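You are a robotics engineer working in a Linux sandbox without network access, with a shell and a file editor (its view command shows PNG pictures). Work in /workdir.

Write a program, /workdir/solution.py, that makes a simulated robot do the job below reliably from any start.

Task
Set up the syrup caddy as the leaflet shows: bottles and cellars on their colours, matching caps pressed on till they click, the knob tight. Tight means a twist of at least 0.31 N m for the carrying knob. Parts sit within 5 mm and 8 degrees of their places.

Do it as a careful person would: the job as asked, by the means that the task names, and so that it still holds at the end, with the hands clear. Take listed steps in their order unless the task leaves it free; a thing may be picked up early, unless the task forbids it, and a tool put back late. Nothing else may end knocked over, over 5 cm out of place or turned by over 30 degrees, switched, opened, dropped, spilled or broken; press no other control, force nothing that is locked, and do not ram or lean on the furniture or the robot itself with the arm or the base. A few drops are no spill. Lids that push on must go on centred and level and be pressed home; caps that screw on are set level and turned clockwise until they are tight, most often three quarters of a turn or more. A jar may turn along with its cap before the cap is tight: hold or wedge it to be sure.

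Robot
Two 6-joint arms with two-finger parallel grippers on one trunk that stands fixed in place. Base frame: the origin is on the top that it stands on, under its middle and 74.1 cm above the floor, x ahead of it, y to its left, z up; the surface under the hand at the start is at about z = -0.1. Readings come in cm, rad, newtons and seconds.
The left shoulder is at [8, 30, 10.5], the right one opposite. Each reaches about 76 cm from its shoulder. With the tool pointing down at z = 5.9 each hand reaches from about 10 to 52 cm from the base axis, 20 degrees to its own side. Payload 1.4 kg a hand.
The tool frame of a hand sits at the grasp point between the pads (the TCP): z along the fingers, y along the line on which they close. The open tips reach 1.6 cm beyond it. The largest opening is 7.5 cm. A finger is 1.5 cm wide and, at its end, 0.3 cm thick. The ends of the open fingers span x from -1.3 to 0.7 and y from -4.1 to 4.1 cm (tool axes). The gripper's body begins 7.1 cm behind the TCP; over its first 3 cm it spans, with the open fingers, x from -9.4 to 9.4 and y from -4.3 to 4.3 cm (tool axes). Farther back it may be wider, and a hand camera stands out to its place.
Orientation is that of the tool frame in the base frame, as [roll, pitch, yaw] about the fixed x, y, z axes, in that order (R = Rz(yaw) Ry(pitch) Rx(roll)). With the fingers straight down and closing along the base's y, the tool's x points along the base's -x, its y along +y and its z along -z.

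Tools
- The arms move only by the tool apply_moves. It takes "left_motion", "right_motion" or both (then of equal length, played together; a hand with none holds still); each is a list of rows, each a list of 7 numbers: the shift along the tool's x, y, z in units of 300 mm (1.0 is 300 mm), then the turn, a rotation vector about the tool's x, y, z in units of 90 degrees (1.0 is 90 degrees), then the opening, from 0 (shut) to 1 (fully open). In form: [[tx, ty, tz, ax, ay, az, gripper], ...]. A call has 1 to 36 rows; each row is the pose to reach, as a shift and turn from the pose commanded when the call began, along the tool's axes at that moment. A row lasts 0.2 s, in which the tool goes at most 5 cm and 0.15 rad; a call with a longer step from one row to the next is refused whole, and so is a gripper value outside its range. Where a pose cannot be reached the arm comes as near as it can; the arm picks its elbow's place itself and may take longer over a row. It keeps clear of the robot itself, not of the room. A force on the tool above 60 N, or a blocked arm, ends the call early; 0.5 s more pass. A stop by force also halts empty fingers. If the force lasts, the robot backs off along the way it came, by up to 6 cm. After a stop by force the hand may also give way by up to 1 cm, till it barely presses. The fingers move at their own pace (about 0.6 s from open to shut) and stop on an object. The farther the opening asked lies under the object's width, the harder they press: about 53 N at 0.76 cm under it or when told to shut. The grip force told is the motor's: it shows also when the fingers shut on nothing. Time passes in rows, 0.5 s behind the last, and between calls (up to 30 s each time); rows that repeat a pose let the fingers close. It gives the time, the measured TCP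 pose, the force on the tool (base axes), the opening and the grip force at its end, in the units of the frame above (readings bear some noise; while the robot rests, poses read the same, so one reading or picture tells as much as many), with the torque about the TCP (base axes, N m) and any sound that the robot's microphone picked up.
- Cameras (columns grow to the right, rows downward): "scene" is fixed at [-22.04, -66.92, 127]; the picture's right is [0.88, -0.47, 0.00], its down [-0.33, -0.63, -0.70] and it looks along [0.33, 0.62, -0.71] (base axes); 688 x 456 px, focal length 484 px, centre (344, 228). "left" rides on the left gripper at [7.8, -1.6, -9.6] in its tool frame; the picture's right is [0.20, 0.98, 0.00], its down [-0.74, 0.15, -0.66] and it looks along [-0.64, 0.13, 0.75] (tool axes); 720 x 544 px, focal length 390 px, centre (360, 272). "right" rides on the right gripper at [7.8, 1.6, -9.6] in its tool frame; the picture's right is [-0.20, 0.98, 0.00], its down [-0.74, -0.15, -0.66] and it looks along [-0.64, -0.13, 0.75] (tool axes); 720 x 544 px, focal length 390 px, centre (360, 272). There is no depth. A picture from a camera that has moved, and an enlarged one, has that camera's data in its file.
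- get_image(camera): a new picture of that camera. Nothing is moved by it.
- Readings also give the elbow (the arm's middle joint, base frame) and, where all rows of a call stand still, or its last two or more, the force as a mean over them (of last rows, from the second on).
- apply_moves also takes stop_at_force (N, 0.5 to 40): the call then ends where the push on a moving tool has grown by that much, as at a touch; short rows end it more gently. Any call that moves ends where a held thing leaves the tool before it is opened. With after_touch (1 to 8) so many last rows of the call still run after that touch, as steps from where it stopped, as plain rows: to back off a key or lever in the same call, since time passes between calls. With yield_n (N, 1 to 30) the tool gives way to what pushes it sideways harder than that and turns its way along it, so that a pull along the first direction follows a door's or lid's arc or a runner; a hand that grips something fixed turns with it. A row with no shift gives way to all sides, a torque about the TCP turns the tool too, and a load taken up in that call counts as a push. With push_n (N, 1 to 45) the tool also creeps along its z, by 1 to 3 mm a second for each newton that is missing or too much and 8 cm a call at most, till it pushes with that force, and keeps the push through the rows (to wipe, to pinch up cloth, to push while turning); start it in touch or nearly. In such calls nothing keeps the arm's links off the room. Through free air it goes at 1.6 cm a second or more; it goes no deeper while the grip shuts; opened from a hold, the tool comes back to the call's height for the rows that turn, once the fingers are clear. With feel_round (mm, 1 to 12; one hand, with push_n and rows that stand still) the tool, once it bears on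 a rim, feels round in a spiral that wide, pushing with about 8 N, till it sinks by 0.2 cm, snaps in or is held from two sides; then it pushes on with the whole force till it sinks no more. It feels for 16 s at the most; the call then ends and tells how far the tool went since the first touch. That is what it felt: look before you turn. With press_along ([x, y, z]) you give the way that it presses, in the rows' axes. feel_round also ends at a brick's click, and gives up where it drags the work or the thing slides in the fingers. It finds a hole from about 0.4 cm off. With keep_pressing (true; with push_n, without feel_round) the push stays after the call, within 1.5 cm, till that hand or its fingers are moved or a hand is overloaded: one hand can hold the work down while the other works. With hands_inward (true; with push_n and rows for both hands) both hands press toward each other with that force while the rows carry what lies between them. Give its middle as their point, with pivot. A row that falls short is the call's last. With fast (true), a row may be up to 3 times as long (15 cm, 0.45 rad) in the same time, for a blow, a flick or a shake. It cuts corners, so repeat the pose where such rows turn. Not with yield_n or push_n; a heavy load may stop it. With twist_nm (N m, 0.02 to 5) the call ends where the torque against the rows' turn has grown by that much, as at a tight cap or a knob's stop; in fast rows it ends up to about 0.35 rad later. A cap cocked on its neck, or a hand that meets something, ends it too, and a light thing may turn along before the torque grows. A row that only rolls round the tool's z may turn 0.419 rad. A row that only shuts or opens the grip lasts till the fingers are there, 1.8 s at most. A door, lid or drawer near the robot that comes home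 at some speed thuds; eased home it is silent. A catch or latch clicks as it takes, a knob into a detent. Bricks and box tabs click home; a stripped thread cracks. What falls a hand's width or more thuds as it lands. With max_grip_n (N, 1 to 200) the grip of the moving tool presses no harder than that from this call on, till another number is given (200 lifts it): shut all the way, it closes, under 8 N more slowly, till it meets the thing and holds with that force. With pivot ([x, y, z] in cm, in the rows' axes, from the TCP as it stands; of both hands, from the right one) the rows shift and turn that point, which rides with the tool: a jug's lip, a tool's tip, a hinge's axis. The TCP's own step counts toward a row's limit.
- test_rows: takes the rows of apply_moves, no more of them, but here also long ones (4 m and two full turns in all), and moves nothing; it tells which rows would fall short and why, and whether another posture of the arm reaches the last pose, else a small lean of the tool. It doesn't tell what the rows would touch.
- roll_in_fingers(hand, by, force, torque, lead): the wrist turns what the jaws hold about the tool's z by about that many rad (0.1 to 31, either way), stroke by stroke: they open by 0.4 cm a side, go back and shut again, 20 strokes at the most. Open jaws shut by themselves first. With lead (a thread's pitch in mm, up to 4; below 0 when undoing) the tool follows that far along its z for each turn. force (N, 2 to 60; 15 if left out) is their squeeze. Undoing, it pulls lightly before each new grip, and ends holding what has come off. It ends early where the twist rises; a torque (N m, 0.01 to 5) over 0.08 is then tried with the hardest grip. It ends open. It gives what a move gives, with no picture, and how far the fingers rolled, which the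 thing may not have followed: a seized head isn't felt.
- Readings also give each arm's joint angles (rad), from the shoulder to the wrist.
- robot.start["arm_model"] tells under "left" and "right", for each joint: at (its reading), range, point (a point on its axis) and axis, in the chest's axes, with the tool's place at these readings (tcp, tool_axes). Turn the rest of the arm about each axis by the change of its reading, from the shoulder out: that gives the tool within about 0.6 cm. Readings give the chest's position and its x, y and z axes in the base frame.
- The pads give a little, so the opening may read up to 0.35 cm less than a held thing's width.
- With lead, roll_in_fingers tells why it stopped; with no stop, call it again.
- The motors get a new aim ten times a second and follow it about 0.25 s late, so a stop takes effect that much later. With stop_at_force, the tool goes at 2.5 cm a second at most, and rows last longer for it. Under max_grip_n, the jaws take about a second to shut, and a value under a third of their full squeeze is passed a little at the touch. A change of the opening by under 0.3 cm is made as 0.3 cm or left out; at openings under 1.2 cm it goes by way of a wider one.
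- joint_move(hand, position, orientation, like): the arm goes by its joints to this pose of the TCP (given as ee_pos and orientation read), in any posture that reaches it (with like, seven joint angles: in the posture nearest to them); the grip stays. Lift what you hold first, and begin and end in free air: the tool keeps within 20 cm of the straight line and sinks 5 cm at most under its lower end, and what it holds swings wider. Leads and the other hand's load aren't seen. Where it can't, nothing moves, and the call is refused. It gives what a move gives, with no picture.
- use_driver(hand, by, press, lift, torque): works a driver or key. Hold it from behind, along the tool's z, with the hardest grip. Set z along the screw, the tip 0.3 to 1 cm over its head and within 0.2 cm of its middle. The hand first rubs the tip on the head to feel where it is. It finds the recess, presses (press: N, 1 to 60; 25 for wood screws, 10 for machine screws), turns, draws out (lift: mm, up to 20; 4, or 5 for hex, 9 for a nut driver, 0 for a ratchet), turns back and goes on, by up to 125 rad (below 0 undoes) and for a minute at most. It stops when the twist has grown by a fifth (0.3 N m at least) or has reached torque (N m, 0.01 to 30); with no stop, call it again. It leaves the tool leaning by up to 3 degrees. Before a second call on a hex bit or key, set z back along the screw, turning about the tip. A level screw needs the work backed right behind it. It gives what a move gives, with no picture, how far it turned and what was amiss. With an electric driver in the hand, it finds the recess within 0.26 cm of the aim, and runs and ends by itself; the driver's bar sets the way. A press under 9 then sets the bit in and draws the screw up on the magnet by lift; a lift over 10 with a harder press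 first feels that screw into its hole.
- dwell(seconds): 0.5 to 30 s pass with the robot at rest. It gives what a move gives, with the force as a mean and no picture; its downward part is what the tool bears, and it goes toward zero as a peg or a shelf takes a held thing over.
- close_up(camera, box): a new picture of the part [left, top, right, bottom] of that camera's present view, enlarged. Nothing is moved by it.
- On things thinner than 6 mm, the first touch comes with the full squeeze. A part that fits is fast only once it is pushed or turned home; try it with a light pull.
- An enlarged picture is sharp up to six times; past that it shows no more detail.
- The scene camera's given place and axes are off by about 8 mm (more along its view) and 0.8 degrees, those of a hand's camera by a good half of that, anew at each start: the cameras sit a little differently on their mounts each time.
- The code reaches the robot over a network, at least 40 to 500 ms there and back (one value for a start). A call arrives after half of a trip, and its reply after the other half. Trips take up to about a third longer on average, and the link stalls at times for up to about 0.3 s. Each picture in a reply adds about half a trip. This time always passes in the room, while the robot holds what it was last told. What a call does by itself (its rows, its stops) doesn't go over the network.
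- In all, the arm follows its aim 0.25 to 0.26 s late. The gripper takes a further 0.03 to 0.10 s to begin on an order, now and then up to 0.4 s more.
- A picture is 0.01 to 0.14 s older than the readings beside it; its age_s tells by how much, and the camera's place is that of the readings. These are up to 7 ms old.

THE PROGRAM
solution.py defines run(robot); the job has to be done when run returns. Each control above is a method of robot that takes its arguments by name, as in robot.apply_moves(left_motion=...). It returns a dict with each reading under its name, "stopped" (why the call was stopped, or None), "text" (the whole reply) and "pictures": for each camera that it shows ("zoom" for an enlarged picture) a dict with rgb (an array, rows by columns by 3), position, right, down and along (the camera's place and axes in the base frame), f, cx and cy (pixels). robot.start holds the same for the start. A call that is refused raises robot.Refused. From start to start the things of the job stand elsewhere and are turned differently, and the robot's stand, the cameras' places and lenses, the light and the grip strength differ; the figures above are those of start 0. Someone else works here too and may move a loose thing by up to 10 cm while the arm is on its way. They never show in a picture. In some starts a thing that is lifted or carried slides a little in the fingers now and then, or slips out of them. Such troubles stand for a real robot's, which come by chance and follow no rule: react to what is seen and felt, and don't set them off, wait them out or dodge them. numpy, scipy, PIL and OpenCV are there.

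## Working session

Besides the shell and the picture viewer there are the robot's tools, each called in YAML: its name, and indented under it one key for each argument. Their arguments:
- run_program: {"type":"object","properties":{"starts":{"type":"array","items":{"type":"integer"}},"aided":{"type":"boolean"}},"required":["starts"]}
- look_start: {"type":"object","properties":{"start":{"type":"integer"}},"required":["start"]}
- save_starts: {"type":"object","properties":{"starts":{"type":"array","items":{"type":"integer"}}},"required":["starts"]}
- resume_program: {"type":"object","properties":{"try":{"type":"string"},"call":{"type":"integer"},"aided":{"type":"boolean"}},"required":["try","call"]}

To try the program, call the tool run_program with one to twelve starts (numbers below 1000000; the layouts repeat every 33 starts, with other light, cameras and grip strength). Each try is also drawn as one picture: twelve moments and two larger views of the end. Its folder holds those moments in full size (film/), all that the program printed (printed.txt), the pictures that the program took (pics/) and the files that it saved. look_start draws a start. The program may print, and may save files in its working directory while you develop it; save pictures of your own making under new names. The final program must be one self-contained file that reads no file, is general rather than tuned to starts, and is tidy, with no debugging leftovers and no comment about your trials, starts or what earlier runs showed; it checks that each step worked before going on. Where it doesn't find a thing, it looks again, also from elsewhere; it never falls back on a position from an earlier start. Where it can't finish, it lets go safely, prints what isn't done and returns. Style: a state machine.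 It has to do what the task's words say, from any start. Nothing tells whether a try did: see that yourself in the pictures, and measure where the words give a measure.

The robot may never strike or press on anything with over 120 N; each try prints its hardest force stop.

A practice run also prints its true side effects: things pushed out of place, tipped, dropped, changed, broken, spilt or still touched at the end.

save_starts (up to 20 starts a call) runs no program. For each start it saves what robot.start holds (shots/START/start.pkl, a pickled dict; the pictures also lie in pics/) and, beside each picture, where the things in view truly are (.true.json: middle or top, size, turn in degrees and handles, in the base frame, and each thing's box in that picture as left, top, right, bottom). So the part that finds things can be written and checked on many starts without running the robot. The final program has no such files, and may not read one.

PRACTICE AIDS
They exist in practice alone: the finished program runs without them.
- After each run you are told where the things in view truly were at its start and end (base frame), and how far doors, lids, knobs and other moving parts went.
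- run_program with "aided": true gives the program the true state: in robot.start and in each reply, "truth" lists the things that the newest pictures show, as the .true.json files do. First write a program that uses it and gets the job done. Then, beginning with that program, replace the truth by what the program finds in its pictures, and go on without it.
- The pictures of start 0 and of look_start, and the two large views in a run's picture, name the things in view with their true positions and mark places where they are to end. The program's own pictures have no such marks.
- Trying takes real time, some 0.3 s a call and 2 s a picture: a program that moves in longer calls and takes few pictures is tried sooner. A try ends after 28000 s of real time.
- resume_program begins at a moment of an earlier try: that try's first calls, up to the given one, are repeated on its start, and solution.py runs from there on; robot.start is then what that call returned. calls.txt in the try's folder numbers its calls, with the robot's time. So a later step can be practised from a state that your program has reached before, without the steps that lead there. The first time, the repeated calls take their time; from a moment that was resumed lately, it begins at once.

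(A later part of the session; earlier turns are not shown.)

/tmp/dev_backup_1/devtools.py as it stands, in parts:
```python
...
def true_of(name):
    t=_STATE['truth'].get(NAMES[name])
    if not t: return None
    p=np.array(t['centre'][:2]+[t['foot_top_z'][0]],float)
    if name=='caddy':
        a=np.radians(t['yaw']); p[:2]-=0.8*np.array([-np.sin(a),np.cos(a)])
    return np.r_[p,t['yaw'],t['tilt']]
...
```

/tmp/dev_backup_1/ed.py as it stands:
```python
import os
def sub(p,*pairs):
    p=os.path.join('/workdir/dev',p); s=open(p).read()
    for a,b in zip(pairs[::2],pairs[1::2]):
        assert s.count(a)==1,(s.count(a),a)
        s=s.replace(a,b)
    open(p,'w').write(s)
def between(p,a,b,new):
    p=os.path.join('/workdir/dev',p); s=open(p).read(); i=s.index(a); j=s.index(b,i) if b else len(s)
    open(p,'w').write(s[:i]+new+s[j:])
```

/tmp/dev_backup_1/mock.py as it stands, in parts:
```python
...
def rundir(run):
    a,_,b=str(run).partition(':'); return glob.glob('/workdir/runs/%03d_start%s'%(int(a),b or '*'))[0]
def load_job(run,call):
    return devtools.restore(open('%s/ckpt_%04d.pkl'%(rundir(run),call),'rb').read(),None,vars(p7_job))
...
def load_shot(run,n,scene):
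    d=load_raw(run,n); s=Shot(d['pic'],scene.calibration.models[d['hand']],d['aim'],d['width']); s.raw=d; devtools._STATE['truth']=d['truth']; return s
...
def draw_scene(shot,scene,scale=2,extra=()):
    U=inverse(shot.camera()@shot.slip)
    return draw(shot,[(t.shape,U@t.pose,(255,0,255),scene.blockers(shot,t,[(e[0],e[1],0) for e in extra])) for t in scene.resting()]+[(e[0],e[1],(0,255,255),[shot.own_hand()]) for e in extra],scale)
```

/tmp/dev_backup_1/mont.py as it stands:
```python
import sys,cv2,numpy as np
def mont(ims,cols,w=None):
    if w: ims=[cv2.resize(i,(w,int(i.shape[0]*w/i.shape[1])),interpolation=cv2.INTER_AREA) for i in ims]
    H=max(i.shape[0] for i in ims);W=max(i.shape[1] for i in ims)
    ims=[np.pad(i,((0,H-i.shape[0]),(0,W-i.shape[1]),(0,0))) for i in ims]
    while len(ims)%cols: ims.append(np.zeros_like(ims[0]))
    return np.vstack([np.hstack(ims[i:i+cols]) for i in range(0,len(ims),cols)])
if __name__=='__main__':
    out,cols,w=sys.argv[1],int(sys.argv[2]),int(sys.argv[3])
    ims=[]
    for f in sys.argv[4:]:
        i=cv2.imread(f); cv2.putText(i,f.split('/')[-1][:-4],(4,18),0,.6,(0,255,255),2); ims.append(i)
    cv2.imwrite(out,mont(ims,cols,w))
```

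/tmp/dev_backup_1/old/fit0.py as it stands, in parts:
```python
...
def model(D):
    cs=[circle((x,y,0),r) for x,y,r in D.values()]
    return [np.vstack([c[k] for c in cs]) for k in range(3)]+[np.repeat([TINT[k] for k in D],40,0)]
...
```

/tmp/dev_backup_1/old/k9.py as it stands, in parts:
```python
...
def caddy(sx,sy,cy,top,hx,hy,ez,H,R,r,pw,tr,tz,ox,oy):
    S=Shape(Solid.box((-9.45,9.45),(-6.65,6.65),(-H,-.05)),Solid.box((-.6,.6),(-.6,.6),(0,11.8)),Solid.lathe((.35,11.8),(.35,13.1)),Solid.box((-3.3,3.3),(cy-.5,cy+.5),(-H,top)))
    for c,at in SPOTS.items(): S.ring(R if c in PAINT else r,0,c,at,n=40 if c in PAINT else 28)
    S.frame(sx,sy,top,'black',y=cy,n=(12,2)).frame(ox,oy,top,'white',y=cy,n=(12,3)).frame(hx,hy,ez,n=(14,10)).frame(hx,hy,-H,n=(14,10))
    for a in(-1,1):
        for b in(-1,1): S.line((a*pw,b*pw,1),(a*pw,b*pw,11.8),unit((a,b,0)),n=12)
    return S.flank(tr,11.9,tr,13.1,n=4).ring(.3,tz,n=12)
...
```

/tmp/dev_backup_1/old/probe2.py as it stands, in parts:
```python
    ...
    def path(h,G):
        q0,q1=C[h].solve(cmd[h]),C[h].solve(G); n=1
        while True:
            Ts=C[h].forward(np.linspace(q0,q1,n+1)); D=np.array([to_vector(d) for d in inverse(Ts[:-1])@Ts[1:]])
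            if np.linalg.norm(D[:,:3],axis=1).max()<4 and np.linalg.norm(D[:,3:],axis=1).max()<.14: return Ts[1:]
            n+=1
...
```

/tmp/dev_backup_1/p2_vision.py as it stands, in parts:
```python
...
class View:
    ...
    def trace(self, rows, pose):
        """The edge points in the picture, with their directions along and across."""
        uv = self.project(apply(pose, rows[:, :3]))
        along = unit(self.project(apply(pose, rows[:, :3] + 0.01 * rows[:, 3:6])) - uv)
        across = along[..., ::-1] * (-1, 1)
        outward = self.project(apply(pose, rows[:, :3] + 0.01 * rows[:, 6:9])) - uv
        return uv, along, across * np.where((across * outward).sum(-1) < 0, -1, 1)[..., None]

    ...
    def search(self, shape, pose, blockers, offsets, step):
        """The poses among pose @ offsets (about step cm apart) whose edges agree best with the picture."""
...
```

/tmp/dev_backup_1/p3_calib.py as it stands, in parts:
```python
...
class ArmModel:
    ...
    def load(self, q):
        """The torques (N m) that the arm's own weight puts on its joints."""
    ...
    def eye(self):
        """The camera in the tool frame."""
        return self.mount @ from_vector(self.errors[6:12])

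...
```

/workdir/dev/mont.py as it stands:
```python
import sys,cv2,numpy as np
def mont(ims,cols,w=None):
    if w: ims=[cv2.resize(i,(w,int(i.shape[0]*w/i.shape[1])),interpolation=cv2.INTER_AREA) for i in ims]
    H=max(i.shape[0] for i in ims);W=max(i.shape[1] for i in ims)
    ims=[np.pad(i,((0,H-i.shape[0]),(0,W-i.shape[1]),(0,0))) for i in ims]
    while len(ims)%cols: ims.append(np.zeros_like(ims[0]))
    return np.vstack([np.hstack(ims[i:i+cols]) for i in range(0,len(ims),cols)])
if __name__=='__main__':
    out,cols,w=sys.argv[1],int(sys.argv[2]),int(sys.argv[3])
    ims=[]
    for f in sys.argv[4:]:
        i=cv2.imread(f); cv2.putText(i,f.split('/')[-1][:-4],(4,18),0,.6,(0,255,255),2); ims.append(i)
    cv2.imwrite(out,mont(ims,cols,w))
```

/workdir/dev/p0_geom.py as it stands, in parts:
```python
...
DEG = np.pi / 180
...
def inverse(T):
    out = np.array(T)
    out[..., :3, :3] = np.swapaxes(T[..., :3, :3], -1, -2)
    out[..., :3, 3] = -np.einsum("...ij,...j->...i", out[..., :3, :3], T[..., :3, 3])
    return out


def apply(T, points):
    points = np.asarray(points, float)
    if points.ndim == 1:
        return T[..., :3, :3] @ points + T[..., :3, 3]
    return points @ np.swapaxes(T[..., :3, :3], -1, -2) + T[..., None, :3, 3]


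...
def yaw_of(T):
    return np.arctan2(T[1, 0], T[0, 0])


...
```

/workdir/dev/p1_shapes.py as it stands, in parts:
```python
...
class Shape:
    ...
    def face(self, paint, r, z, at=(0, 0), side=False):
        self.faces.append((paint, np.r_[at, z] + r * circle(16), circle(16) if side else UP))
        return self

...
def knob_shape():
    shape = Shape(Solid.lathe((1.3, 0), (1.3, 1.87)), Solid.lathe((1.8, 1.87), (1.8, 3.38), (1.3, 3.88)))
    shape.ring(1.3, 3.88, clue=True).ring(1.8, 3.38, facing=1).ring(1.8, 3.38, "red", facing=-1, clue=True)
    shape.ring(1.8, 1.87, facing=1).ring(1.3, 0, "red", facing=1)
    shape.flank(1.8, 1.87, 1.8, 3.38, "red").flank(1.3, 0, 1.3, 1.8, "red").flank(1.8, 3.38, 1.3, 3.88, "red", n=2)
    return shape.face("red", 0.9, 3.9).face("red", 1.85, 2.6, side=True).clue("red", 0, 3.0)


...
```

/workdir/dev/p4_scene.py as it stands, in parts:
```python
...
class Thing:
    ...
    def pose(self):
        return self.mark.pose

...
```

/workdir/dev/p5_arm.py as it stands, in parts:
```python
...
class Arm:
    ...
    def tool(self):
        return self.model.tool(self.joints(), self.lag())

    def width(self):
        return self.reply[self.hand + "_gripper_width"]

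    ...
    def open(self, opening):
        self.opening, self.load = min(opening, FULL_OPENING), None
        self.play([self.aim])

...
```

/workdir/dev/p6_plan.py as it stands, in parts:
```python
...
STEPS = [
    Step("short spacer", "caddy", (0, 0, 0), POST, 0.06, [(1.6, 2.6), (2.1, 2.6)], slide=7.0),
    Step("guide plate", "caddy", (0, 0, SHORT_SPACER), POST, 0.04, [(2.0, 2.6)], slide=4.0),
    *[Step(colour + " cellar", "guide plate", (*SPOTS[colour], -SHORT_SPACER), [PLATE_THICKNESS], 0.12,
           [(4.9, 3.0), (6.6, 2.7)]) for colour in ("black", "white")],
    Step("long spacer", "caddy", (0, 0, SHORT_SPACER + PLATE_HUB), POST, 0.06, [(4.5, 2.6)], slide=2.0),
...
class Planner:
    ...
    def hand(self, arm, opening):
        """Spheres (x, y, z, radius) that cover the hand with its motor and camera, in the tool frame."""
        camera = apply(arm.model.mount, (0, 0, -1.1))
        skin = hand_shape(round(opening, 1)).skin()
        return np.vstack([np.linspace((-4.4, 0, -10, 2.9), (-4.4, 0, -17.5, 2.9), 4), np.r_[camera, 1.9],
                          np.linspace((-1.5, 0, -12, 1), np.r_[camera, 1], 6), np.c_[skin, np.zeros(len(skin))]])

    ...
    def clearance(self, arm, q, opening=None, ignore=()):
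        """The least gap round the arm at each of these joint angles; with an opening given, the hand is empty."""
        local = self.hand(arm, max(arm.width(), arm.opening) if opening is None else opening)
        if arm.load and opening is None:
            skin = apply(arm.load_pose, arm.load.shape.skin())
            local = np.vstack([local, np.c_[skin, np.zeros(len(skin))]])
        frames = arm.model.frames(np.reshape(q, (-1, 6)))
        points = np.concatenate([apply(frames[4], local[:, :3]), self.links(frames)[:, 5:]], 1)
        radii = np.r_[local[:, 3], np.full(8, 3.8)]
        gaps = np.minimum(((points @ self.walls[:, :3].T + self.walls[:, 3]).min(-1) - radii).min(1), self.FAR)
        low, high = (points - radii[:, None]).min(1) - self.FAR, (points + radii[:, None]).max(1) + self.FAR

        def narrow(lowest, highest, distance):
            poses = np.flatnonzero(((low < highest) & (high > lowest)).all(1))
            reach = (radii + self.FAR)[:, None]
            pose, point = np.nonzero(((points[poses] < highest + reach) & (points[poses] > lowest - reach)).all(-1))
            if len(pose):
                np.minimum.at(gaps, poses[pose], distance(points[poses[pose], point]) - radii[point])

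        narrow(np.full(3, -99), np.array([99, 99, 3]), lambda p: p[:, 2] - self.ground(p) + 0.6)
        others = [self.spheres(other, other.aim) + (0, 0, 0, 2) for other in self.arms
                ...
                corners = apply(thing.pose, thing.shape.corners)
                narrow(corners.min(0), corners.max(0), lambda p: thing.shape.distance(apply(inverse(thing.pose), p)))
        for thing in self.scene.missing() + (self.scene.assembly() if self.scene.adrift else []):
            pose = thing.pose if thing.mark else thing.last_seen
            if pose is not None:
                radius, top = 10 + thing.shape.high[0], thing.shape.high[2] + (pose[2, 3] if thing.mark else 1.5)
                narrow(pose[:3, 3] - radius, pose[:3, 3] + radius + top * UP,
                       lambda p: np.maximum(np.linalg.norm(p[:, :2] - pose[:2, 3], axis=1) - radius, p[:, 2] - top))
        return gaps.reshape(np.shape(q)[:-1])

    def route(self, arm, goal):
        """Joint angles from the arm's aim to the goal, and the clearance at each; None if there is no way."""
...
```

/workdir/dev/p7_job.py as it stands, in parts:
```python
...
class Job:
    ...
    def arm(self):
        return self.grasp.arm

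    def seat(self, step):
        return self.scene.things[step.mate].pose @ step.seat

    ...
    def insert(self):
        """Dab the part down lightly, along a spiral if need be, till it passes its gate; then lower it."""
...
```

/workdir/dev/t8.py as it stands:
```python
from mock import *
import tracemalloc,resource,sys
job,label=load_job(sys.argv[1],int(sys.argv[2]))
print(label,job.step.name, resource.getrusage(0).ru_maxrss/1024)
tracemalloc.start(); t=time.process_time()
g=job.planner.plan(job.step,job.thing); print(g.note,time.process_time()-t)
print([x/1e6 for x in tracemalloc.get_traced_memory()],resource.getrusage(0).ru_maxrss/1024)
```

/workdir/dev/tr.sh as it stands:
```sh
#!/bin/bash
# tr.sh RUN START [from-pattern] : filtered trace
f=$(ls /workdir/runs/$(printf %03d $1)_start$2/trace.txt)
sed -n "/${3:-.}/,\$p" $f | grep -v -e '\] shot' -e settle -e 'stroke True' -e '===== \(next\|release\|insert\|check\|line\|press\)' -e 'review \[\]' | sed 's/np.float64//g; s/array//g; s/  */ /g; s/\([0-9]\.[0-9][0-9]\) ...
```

View /workdir/pics/m.png

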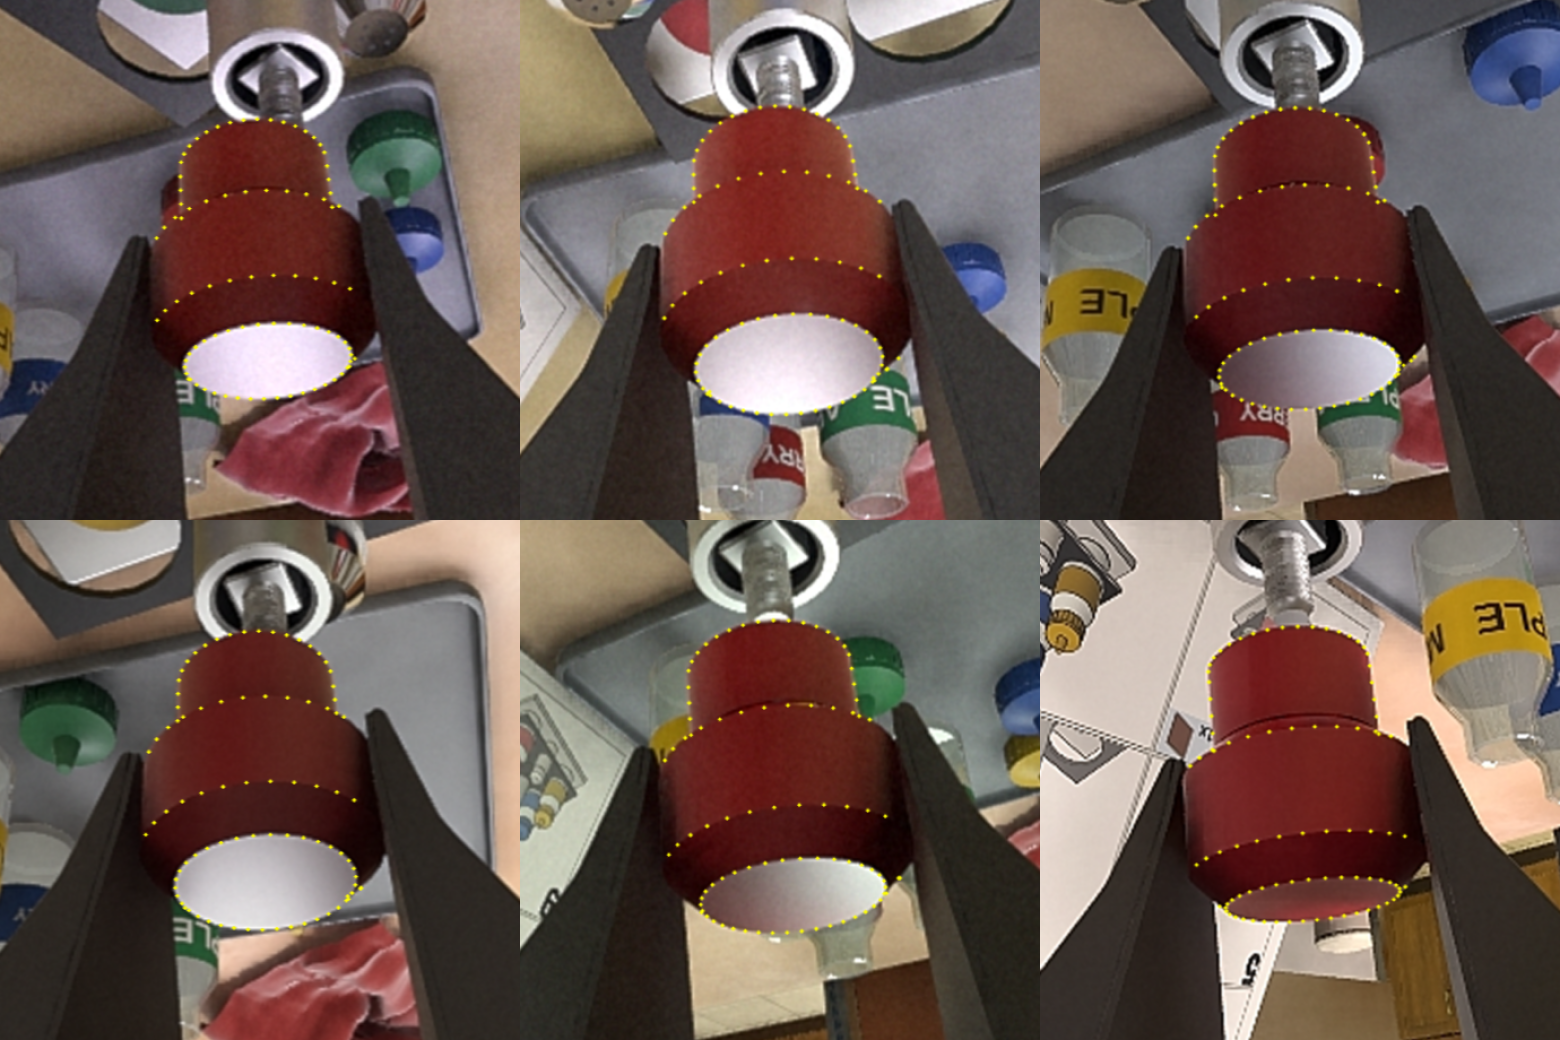

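```bash
cd /workdir/dev; python - <<'E'
from ed import *
sub('p1_shapes.py','shape.face("red", 0.9, 3.9)','shape.face("red", 1.57, 3.66)')
sub('p6_plan.py','''        local = self.hand(arm, max(arm.width(), arm.opening) if opening is None else opening)
        if arm.load and opening is None:
            skin = apply(arm.load_pose, arm.load.shape.skin())
            local = np.vstack([local, np.c_[skin, np.zeros(len(skin))]])
        frames = arm.model.frames(np.reshape(q, (-1, 6)))
''','''        local = self.hand(arm, max(arm.width(), arm.opening) if opening is None else opening)
        if arm.load and opening is None:
            skin = apply(arm.load_pose, arm.load.shape.skin())
            local = np.vstack([local, np.c_[skin, np.zeros(len(skin))]])
        batches = np.array_split(np.reshape(q, (-1, 6)), np.size(q) // 900 + 1)
        return np.concatenate([self.gaps(arm, batch, local, ignore) for batch in batches]).reshape(np.shape(q)[:-1])

    def gaps(self, arm, q, local, ignore):
        """The least gaps round the forearm and these spheres on the tool."""
        frames = arm.model.frames(q)
''','''        return gaps.reshape(np.shape(q)[:-1])

    def route''','''        return gaps

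    def route''')
E
cd /tmp/o; for a in "20:1 53" "20:9 447"; do python /workdir/dev/t8.py $a; done
cd /workdir; W=230 dev/tr.sh 20 15 'pick sign' | head -32; grep -n 'shot' runs/020_start15/trace.txt | awk -F'[][|]' '$2>540' | head -12
```

```text
pick short spacer 86.91015625
left rank 0 score -1.12 tilt 12 take -0.37 set -0.72 slide 5.7 11.816909555999999
[0.203879, 24.344124] 123.42578125
pick blue cap 91.5703125
left rank 1 score -1.28 tilt 0 take -0.42 set -0.18 slide 0.0 12.489766578000001
[0.202806, 24.941175] 136.03125
[526|1001|103] ===== pick sign
[526|1001|104] grasp right rank 0 score -0.98 tilt 28 take -0.21 set -0.45 slide 0.0 False
[529|1010|104] hover 5.81 (57, 0.96) [-0.02 0.01 0. -0. -0. 0. ]
[532|1015|104] gripped 0.32 0.40 32.10 [ 0.05 -0.08 -0.06]
[535|1022|104] renewed green cap [-0.23 0.74 0.07] 0.81
[535|1022|104] renewed blue cap [-0.29 0.66 0.02] 0.87
[535|1022|104] renewed blue bottle [-0.28 0.67 -0.03] 0.79
[535|1022|104] review [('black cellar', 74, 0.32)] 232 0.66
[538|1025|104] renewed blue cap [-0.2 0.68 0.11] 0.77
[538|1025|105] renewed blue bottle [-0.26 0.72 0.01] 0.87
[538|1025|105] review [('black cellar', 27, 0.42)] 168 0.72
[542|1031|105] peck 0 [0. 0.] [-0.1 -0.01 0.43] [-0.07 0.07 0.02] [2.8 2.1 3.3]
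[546|1038|105] peck 1 [-0.05 0.04] [-0.08 0.03 0.32] [-0.3 0.1 -0.06] [-1.3 -1.1 1.9]
[550|1044|105] peck 2 [ 0.01 -0.09] [ 0.03 -0.3 0.07] [-0.03 -0.02 -0.03] [3.1 2.5 4.4]
[554|1050|105] peck 3 [0.07 0.09] [-0.11 -0.02 0.1 ] [-0.06 0.3 0.01] [3. 0.7 2.9]
[558|1056|105] peck 4 [-0.13 -0.02] [-0.07 -0.25 0.21] [-0.07 0.01 0.02] [2.4 2.3 3.9]
[562|1062|105] peck 5 [ 0.12 -0.08] [ 0.09 -0.18 0.04] [0.04 0.04 0.01] [1.4 1.8 2.2]
[566|1068|105] peck 6 [-0.04 0.15] [-0.16 0.27 0.38] [-0.16 0.18 0.01] [1.3 1.6 3.1]
[570|1074|105] peck 7 [-0.08 -0.15] [-0.17 -0.14 0.1 ] [-0.18 -0.14 -0.01] [0.1 1.4 2.3]
[570|1074|105] TROUBLE insert the sign does not go in [ 43.1 6.8 2.3 -79. 1. ]
[570|1074|105] ===== recover sign
[571|1076|105] ===== survey sign
[573|1076|105] renewed blue cap [-0.3 0.69 0.07] 0.84
[573|1076|105] renewed blue bottle [-0.35 0.69 -0.01] 0.87
[573|1076|105] review [('black cellar', 37, 0.41)] 198 0.77
[576|1080|105] renewed blue cap [-0.29 0.63 0.12] 0.78
[576|1080|105] renewed blue bottle [-0.31 0.66 0.03] 0.83
[576|1080|106] review [('black cellar', 44, 0.4)] 189 0.72
[580|1086|106] peck 0 [0. 0.] [-0.06 -0.02 0.23] [-0.05 0.08 -0.06] [0.4 0.8 2.8]
[584|1092|106] peck 1 [-0.05 0.04] [-0.08 -0.03 -0.01] [-0.1 0.17 -0.07] [1.8 1.7 2.5]
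[588|1098|106] peck 2 [ 0.01 -0.09] [ 0.02 -0.19 0.39] [-0.01 0.03 -0.04] [0.9 1.6 2. ]
[592|1104|106] peck 3 [0.07 0.09] [-0.01 -0.09 0.37] [ 0.11 0.23 -0.06] [0.5 1. 3.4]
626:[573|1076|105] shot 81 right
632:[576|1080|105] shot 82 right
697:[635|1167|106] shot 83 right
703:[637|1169|106] shot 84 right
794:[723|1302|108] shot 85 right
801:[730|1316|108] shot 86 right
807:[733|1320|108] shot 87 right
867:[788|1401|109] shot 88 right
871:[790|1406|110] shot 89 right
874:[792|1410|110] shot 90 right
877:[795|1419|111] shot 91 right
883:[800|1431|112] shot 92 left
```

```bash
cd /workdir; W=230 dev/tr.sh 20 14 'pick sign' | grep -v peck| head -32; for s in 14 6 8 18; do sed -n '/pick sign/,$p' runs/020_start$s/trace.txt | grep shot | head -4; done
```

```text
[570|1127|113] ===== pick sign
[570|1127|113] grasp right rank 0 score -0.48 tilt 8 take -0.08 set -0.37 slide 0.0 False
[573|1136|113] hover 5.63 (62, 0.96) [ 0. 0.02 0.01 -0. -0. 0. ]
[576|1141|113] gripped 0.34 0.40 28.80 [ 0.01 0.02 -0.19]
[579|1147|114] review [('blue cap', 79, 0.51)] 304 0.79
[582|1150|114] review [('blue cap', 48, 0.17)] 284 0.74
[614|1201|114] TROUBLE insert the sign does not go in [ 35.9 0.9 1.7 -82. 1. ]
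[614|1201|115] ===== recover sign
[615|1202|115] ===== survey sign
[617|1203|115] review [('blue cap', 74, 0.09)] 306 0.70
[618|1203|115] review [('blue cap', 72, 0.11)] 302 0.70
[674|1291|116] TROUBLE insert the sign does not go in [ 36. 0.9 1.7 -83. 0. ]
[674|1291|116] ===== recover sign
[675|1292|116] ===== survey sign
[677|1293|116] review [('blue cap', 77, 0.17)] 305 0.71
[680|1297|117] review [('blue cap', 54, 0.19)] 325 0.76
[756|1416|117] TROUBLE insert the sign does not go in [ 35.7 1.3 1.7 -83. 0. ]
[756|1416|117] ===== recover sign
[757|1418|117] ===== set_down sign
[761|1426|117] ===== pick sign
[761|1426|117] grasp right rank 0 score -0.47 tilt 8 take -0.08 set -0.35 slide 0.0 False
[763|1427|118] hover 5.64 (57, 0.52) [0. 0. 0. 0. 0. 0.]
[763|1427|118] review [('sign', 57, 0.53)] 0 0
[767|1434|118] gripped 0.34 0.40 31.60 [ 0. -0.08 -0.02]
[770|1440|118] review [('blue cap', 76, 0.09)] 336 0.67
[773|1444|118] review [('blue cap', 56, 0.2)] 337 0.76
[802|1489|119] down 0.00 [-0.04 -0.07 0.02] [2.1 1.8 2.5]
[805|1491|119] renewed blue cap [-0.2 0.55 -0.19] 0.75
[805|1491|119] check (46, 0.47) [0. 0. 0.] 0.00 [ 35.9 1. 0.3 -83. 0. ] [43.49 2.01 -0.9 98. 0. ]
[805|1491|119] review [('sign', 46, 0.48)] 438 0.76
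[807|1497|120] check (67, 0.98) [-0.07 0.02 0.05] 0.30 [ 35.9 1. 0.3 -83. 0. ] [43.49 2.01 -0.9 98. 0. ]
[807|1497|120] ===== finish None
[573|1136|113] shot 84 right
[579|1147|114] shot 85 right
[582|1150|114] shot 86 right
[617|1203|115] shot 87 right
[537|1188|97] shot 78 right
[543|1204|97] shot 79 right
[546|1208|98] shot 80 right
[554|1220|98] shot 81 right
[556|1217|104] shot 78 right
[564|1242|112] shot 79 right
[567|1246|113] shot 80 right
[583|1273|113] shot 81 right
[530|1026|117] shot 77 right
[536|1041|117] shot 78 right
[538|1043|117] shot 79 right
[546|1052|118] shot 80 right
```

```bash
cd /tmp/o; cat > /workdir/dev/t10.py <<'E'
"""t10.py cols width RUN:START:SHOT ... : shots with the model at the next checkpoint drawn in"""
from mock import *
from mont import mont
import sys,re
ims=[]
for a in sys.argv[3:]:
    run,n=a.rsplit(':',1); n=int(n)
    call=int(re.search(r'\[(\d+)\|[^\]]*\] shot %d '%n,open(rundir(run)+'/trace.txt').read()).group(1))
    cs=sorted(int(f[-8:-4]) for f in glob.glob(rundir(run)+'/ckpt_*')); c=next((c for c in cs if c>=call),cs[-1])
    job,_=load_job(run,c); shot=load_shot(run,n,job.scene); d=shot.raw
    extra=[(job.scene.things[d['load']].shape,inverse(shot.model.eye())@d['load_pose'])] if d['load'] else []
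    im=draw_scene(shot,job.scene,2,extra); cv2.putText(im,a,(6,1070),0,1.5,(0,255,255),3); ims.append(im)
cv2.imwrite('/workdir/pics/m.png',mont(ims,int(sys.argv[1]),int(sys.argv[2])))
E
python /workdir/dev/t10.py 2 800 20:15:80 20:14:86 20:6:80 20:18:79; cd /workdir;  W=200 dev/tr.sh 20 15 'pick green cap' | grep -v -e peck -e '] press' -e grasp -e gripped| head -32
```

```text
[442|863|85] ===== pick green cap
[444|869|88] hover 10.71 (97, 0.84) [-0.02 -0.02 0. 0. -0. 0. ]
[449|879|89] in hand (58, 0.69, ([-0.1 , -0.07, -0.07, -0.13, 0.04, 0.03])) (58, 0.66, ([-0.11, -0.07, -0.07, -0.12, 0.01, 0.13])) [ 40.2 0.4 11.6 -118. 0. ]
[449|879|89] review [('green bottle', 50, 0.51)] 205 0.81
[452|882|89] in hand (58, 0.67, ([ 0. , -0. , -0. , -0.08, -0.03, 0.02])) (58, 0.67, ([ 0.01, -0. , -0.01, -0.08, -0.03, 0.08])) [ 40.1 0.4 11.4 -118. 0. ]
[452|882|89] review [('green bottle', 47, 0.5)] 207 0.83
[457|889|89] down 0.00 [0.11 0.05 0.12] [ 0.9 -1.1 1.4]
[459|893|89] heard ['heard: snap']
[463|897|89] check (73, 0.80) [-0.01 -0.02 -0. ] 0.41 [ 40.1 0.5 9.3 -119. 0. ] [ 36.11 5.65 -0.3 -79. 0. ]
[463|897|89] review [('green bottle', 34, 0.52)] 260 0.85
[463|897|89] ===== pick blue cap
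[465|904|93] hover 10.66 (97, 0.90) [-0.01 -0.06 -0.01 0. -0. -0. ]
[471|915|93] in hand (67, 0.76, ([ 0.01, 0.16, -0.03, -0.09, 0.03, 0.01])) (77, 0.44, ([ 0.31, 0.08, -0.62, -1.31, -10.26, 0.89])) [ 37.8 12.3 11.5 -170. 0. ]
[474|918|93] in hand (67, 0.67, ([-0. , -0. , 0. , -0.03, -0.05, 0. ])) (67, 0.69, ([-0. , 0. , 0. , -0.1 , -0.06, 0.07])) [ 37.9 12.3 11.3 -170. 1. ]
[478|924|94] down 0.00 [-0. 0.07 0.1 ] [ 0.2 -0.1 2.3]
[480|927|94] heard ['heard: snap']
[484|931|94] check (97, 0.73) [-0.01 -0. -0. ] 0.22 [ 38. 12.2 9.3 -170. 0. ] [ 36.11 5.65 -0.3 -79. 0. ]
[484|931|94] ===== pick red cap
[486|938|97] hover 10.65 (97, 0.94) [-0.02 -0.05 -0.03 0. -0. 0. ]
[491|949|98] in hand (67, 0.7, ([-0.03, -0.06, -0.06, -0.05, -0.13, 0.01])) (67, 0.7, ([-0.03, -0.06, -0.06, -0. , -0.22, -0.01])) [ 34.2 -0.6 11.2 -27. 0. ]
[493|951|98] in hand (67, 0.67, ([ 0.01, -0.01, -0.01, 0.23, -0.08, -0.03])) (67, 0.67, ([ 0.01, -0.01, -0.02, 0.24, -0.15, -0.15])) [ 34.1 -0.5 11.5 -28. 0. ]
[498|957|98] down 0.00 [-0.11 -0.12 0.17] [ 1.7 -1.3 1.2]
[501|962|98] heard ['heard: snap']
[505|966|99] check (97, 0.76) [ 0.01 -0. 0. ] 0.15 [ 34. -0.7 9.3 -28. 0. ] [ 36.11 5.65 -0.3 -79. 0. ]
[505|966|99] ===== pick yellow cap
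[507|974|102] hover 10.69 (97, 0.93) [ 0. -0.02 -0.01 0. -0. 0. ]
[513|985|102] in hand (64, 0.86, ([-0.09, -0.07, -0.1 , 0.05, 0.01, -0.02])) (65, 0.83, ([-0.09, -0.07, -0.1 , 0.04, -0.02, -0.03])) [ 32. 10.8 11.7 -76. 1. ]
[515|987|102] in hand (66, 0.86, ([ 0.01, 0. , -0.01, -0.21, -0.19, 0.05])) (66, 0.85, ([ 0.01, 0. , -0.02, -0.18, -0.23, 0.17])) [ 32. 10.8 11.3 -75. 0. ]
[520|994|103] down 0.00 [0.02 0.09 0.09] [ 0.2 -0.6 2.5]
[522|997|103] heard ['heard: snap']
[526|1001|103] check (95, 0.88) [ 0. 0.01 -0.01] 0.42 [ 31.9 10.9 9.3 -75. 0. ] [ 36.11 5.65 -0.3 -79. 0. ]
[526|1001|103] ===== pick sign
```

View /workdir/pics/m.png

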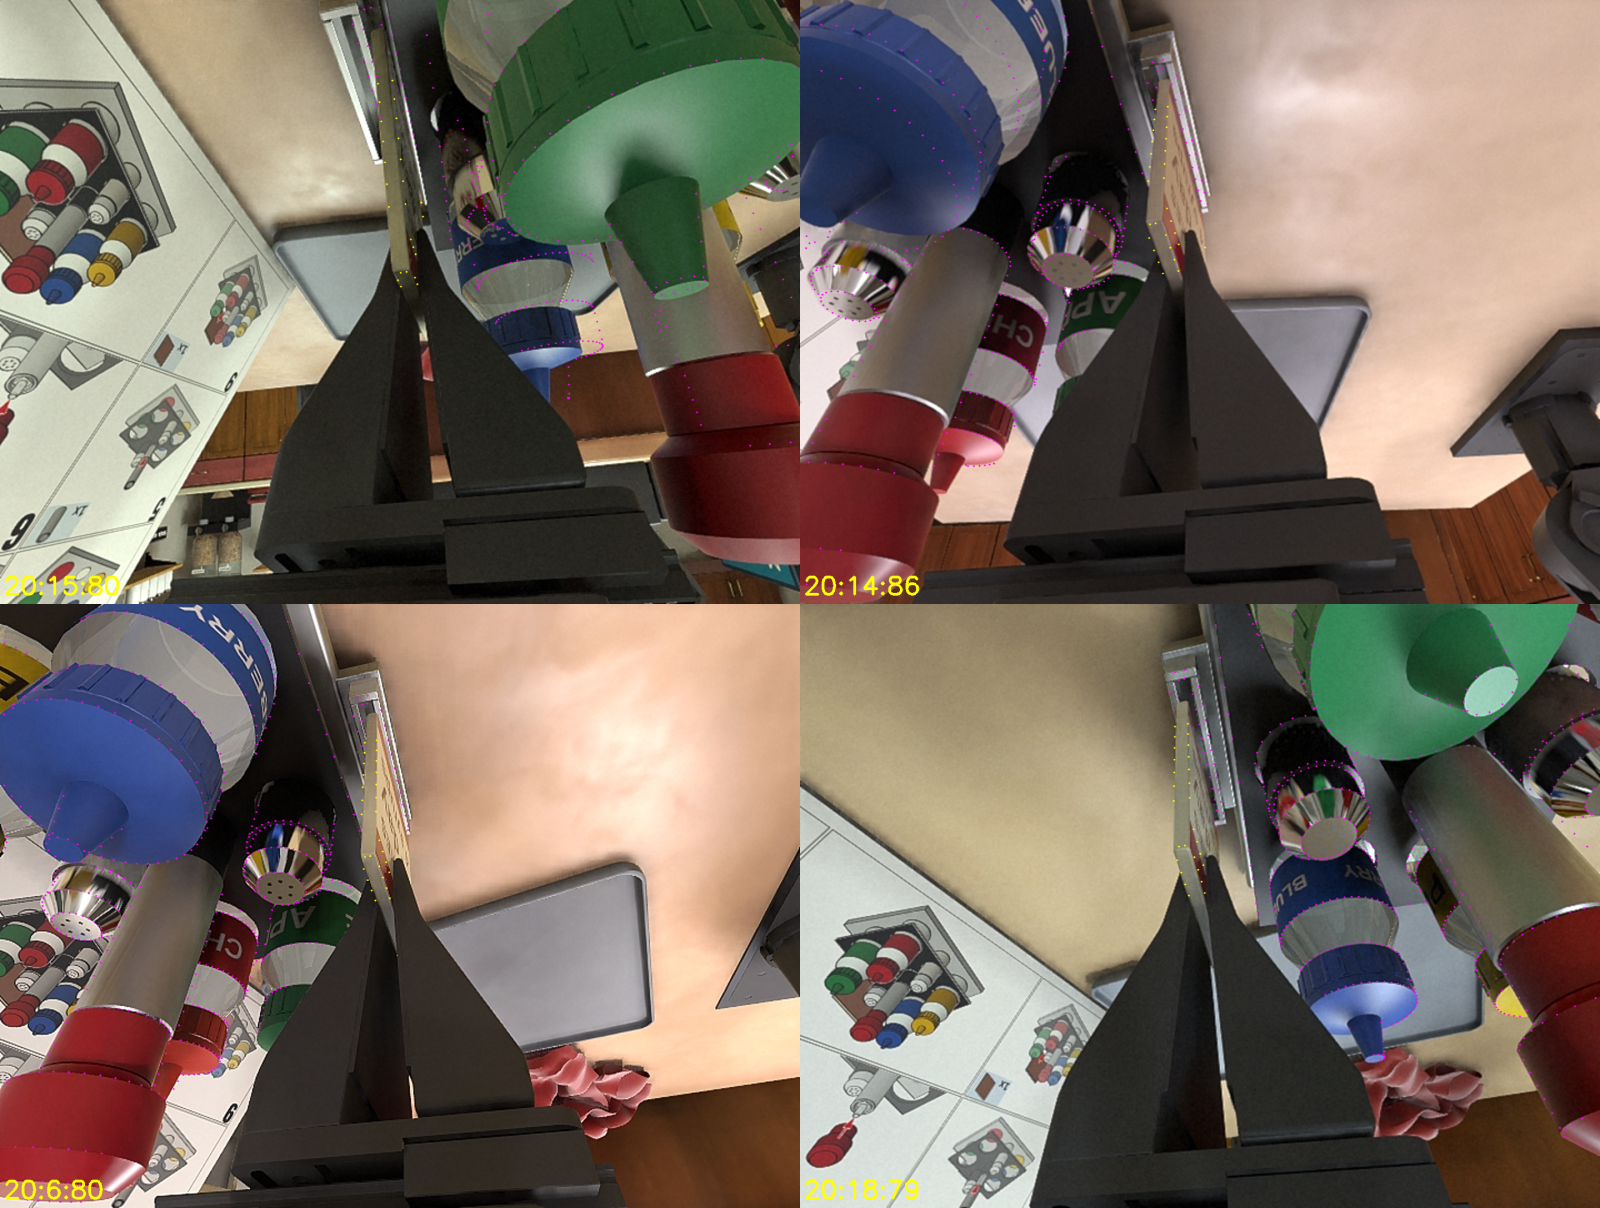

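```bash
cd /tmp/o; cat > /tmp/o/a.py <<'E'
import sys; sys.path.insert(0,'/workdir/dev')
from mock import *
for run,ns,c in (('20:15',range(76,93),526),('20:14',range(83,97),570),('20:6',range(77,82),None),('20:18',range(76,81),None)):
    cs=sorted(int(f[-8:-4]) for f in glob.glob(rundir(run)+'/ckpt_*'))
    job,_=load_job(run,c or cs[-1]); print(run,'caddy est',job.scene.caddy.pose[:3,3],yaw_of(job.scene.caddy.pose)/DEG,job.seat(STEPS[-1])[:3,3])
    for n in ns:
        s=load_shot(run,n,job.scene); d=s.raw
        est=(s.model.tool(s.q,s.lag)@d['load_pose']) if d['load'] else None
        print(n,d['hand'],true_of('caddy'),true_of('sign'),None if est is None else np.r_[est[:3,3],yaw_of(est)/DEG],s.q/DEG,s.lag/DEG)
E
python a.py
```

```text
20:15 caddy est [35.05  5.49  1.21] -78.8894919106334 [42.61  6.97  1.2 ]
76 left [ 36.11   5.65  -0.3  -79.     0.  ] [ 28.3 -25.2   0.1 -86.    0. ] [31.04 10.54 11.68 10.89] [-37.21   8.2   93.29  65.26   0.73   4.61] [-0.09 -0.19  0.2  -0.09 -0.23  0.02]
77 left [ 36.11   5.65  -0.3  -79.     0.  ] [ 28.3 -25.2   0.1 -86.    0. ] None [-37.12   8.25  88.78  69.76   0.75   4.81] [ 0.1   0.05 -0.31  0.16  0.21  0.18]
78 right [ 36.11   5.65  -0.3  -79.     0.  ] [ 28.3 -25.2   0.1 -86.    0. ] None [  0.49 -12.87 114.14  76.56 -27.77 -91.83] [ 0.24  0.21  0.4  -0.32 -0.05  0.08]
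79 right [ 36.11   5.65  -0.3  -79.     0.  ] [ 43.    6.5   3.4 -79.    0. ] [ 42.68   6.75   3.78 101.19] [ 41.24  54.99  28.22  77.85 -24.29 -55.78] [ 0.08  0.95 -1.32  0.46 -0.15  0.24]
80 right [ 36.11   5.65  -0.3  -79.     0.  ] [ 42.7   7.    2.8 -79.    1. ] [ 42.34   7.1    3.25 101.14] [ 41.52  55.22  29.02  77.09 -24.55 -55.31] [-0.08  0.22 -1.34  0.6  -0.2  -0.27]
81 right [ 36.11   5.65  -0.3  -79.     0.  ] [ 43.1   6.7   3.6 -79.    0. ] [ 42.74   6.95   3.99 100.79] [ 41.26  55.54  26.76  78.28 -24.4  -55.36] [ 0.06  0.31  0.21 -0.01 -0.03 -0.19]
82 right [ 36.11   5.65  -0.3  -79.     0.  ] [ 42.8   6.9   3.2 -79.    0. ] [ 42.43   7.07   3.67 100.99] [ 41.48  54.22  30.04  76.47 -24.35 -55.21] [-0.16  0.99 -2.48  1.3  -0.67 -0.49]
83 right [ 36.11   5.65  -0.3  -79.     0.  ] [ 43.1   6.5   2.9 -79.    1. ] [ 42.68   6.74   3.4  100.99] [ 41.2   55.51  28.11  77.77 -24.35 -55.62] [ 0.12  0.3  -1.12  0.49 -0.06  0.07]
84 right [ 36.11   5.65  -0.3  -79.     0.  ] [ 42.8   6.9   3.3 -79.    0. ] [ 42.62   7.06   3.8  100.76] [ 41.45  56.59  25.07  79.17 -24.36 -55.12] [ 0.06 -0.49  0.62 -0.43 -0.17 -0.17]
85 right [ 36.11   5.65  -0.3  -79.     0.  ] [ 28.3 -25.3   0.1 -86.   14. ] None [  0.19 -12.67 114.67  76.69 -27.79 -92.67] [ 0.35  0.06 -0.17 -0.18 -0.21  0.59]
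86 right [ 36.11   5.65  -0.3  -79.     0.  ] [ 43.1   5.7   3.4 -79.   12. ] [ 42.77   6.67   3.86 101.04] [ 41.19  56.16  25.68  79.44 -24.34 -55.66] [ 0.18 -0.14  0.81 -0.72 -0.15  0.22]
87 right [ 36.11   5.65  -0.3  -79.     0.  ] [ 43.    6.    2.9 -79.   13. ] [ 42.74   6.98   3.47 100.82] [ 41.44  57.22  24.52  79.51 -24.13 -55.19] [-0.   -1.38  1.86 -1.25 -0.55 -0.13]
88 right [ 36.11   5.65  -0.3  -79.     0.  ] [ 43.1   5.8   0.9 -79.    0. ] None [ 41.24  54.14  29.29  77.09 -24.61 -55.89] [ 0.04  1.1  -1.67  0.91 -0.32  0.19]
89 right [ 36.11   5.65  -0.3  -79.     0.  ] [ 43.1   5.8   0.9 -79.    0. ] None [ 33.84  43.44  54.15  46.4  -36.51  28.63] [-0.11 -0.66  0.86 -1.06 -0.27  0.15]
90 right [ 36.11   5.65  -0.3  -79.     0.  ] [ 43.1   5.8   0.9 -79.    0. ] None [ 48.57  49.28  40.61  62.89  33.31 102.42] [ 0.38  0.44 -0.68  0.33  0.46  0.35]
91 right [ 36.11   5.65  -0.3  -79.     0.  ] [ 43.1   5.8   0.9 -79.    0. ] None [ 69.57  50.32  41.98  62.92  48.31 -76.05] [ 0.25  0.71 -0.42  0.22  0.28  0.39]
92 left [ 36.11   5.65  -0.3  -79.     0.  ] [ 43.1   5.8   0.9 -79.    0. ] None [  -7.48    1.84  104.72   37.97   20.95 -101.22] [-0.35  0.03 -0.12 -0.29  0.05 -0.42]
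20:14 caddy est [42.93  2.7   1.17] 98.3212161890971 [35.31  1.59  1.17]
83 left [43.49  2.01 -0.9  98.    0.  ] [ 25.2 -28.8  -0.5 -94.    0. ] None [ -30.03   24.42   74.16   39.75   -0.59 -103.47] [ 0.2  -0.62  0.36 -0.1  -0.01  0.01]
84 right [43.49  2.01 -0.9  98.    0.  ] [ 25.2 -28.8  -0.5 -94.    0. ] None [  9.65 -15.5  118.36  77.14  -4.81 -76.42] [ 0.28  0.04 -0.29  0.43 -0.1   0.22]
85 right [43.49  2.01 -0.9  98.    0.  ] [ 36.    0.7   2.5 -83.    0. ] [35.42  1.34  3.49 98.38] [ 47.91  39.63  56.91  79.1   -3.78 -49.38] [ 0.26  0.6  -1.1   0.6   0.1   0.34]
86 right [43.49  2.01 -0.9  98.    0.  ] [ 35.8   1.1   2.3 -83.    0. ] [35.22  1.63  3.2  98.35] [ 48.19  40.59  55.88  79.58  -3.86 -48.98] [-0.02 -0.15 -0.14  0.09 -0.08  0.07]
87 right [43.49  2.01 -0.9  98.    0.  ] [ 36.    1.    2.7 -82.    0. ] [35.41  1.55  3.59 98.69] [ 48.03  40.01  56.02  79.56  -3.89 -49.54] [ 0.12  0.23 -0.23  0.15  0.2   0.51]
88 right [43.49  2.01 -0.9  98.    0.  ] [ 36.    1.    2.7 -82.    0. ] [35.41  1.56  3.59 98.7 ] [ 48.03  39.99  56.03  79.55  -3.9  -49.55] [ 0.12  0.25 -0.24  0.16  0.21  0.52]
89 right [43.49  2.01 -0.9  98.    0.  ] [ 36.1   0.9   2.5 -82.    0. ] [35.52  1.54  3.37 98.63] [ 48.    40.36  55.87  79.48  -3.75 -49.52] [ 0.13 -0.12 -0.09  0.24  0.04  0.49]
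90 right [43.49  2.01 -0.9  98.    0.  ] [ 35.8   1.1   2.7 -83.    0. ] [35.22  1.74  3.57 98.43] [ 48.21  40.3   55.52  79.85  -3.84 -49.01] [-0.19 -0.36  0.07  0.07 -0.21 -0.04]
91 right [43.49  2.01 -0.9  98.    0.  ] [ 24.9 -28.9  -0.5 -94.    5. ] None [  9.88 -14.79 118.28  76.91  -4.87 -76.52] [-0.   -0.71 -0.14  0.61 -0.07  0.28]
92 right [43.49  2.01 -0.9  98.    0.  ] [ 36.1   0.6   2.6 -83.    0. ] [35.5   1.4   3.47 98.21] [ 47.8   39.7   56.45  79.36  -3.65 -49.19] [ 0.32 -0.06  0.02 -0.09  0.18  0.27]
93 right [43.49  2.01 -0.9  98.    0.  ] [ 35.8   1.1   2.7 -82.    1. ] [35.29  1.79  3.55 98.68] [ 48.3   39.75  56.12  79.36  -3.68 -49.14] [ 0.11 -0.16 -0.18  0.31  0.07  0.36]
94 right [43.49  2.01 -0.9  98.    0.  ] [ 35.9   1.    0.3 -83.    0. ] None [ 48.12  39.84  54.06  81.23  -3.53 -49.05] [ 0.16  0.4  -0.92  0.72  0.13  0.42]
95 right [43.49  2.01 -0.9  98.    0.  ] [ 35.9   1.    0.3 -83.    0. ] None [41.51 28.68 65.83 72.21  7.12 58.95] [ 0.05 -0.33 -0.13  0.23  0.15  0.55]Traceback (most recent call last):
  File "/tmp/o/a.py", line 7, in <module>
    s=load_shot(run,n,job.scene); d=s.raw
  File "/workdir/dev/mock.py", line 42, in load_shot
    d=load_raw(run,n); s=Shot(d['pic'],scene.calibration.models[d['hand']],d['aim'],d['width']); s.raw=d; devtools._STATE['truth']=d['truth']; return s
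  File "/workdir/dev/mock.py", line 40, in load_raw
    d=pickle.load(open('%s/shot_%03d.pkl'%(rundir(run),n),'rb')); d['pic']['rgb']=cv2.imdecode(d['pic']['rgb'],1); return d
                  ~~~~^^^^^^^^^^^^^^^^^^^^^^^^^^^^^^^^^^^^^^^^^
FileNotFoundError: [Errno 2] No such file or directory: '/workdir/runs/020_start14/shot_096.pkl'
```

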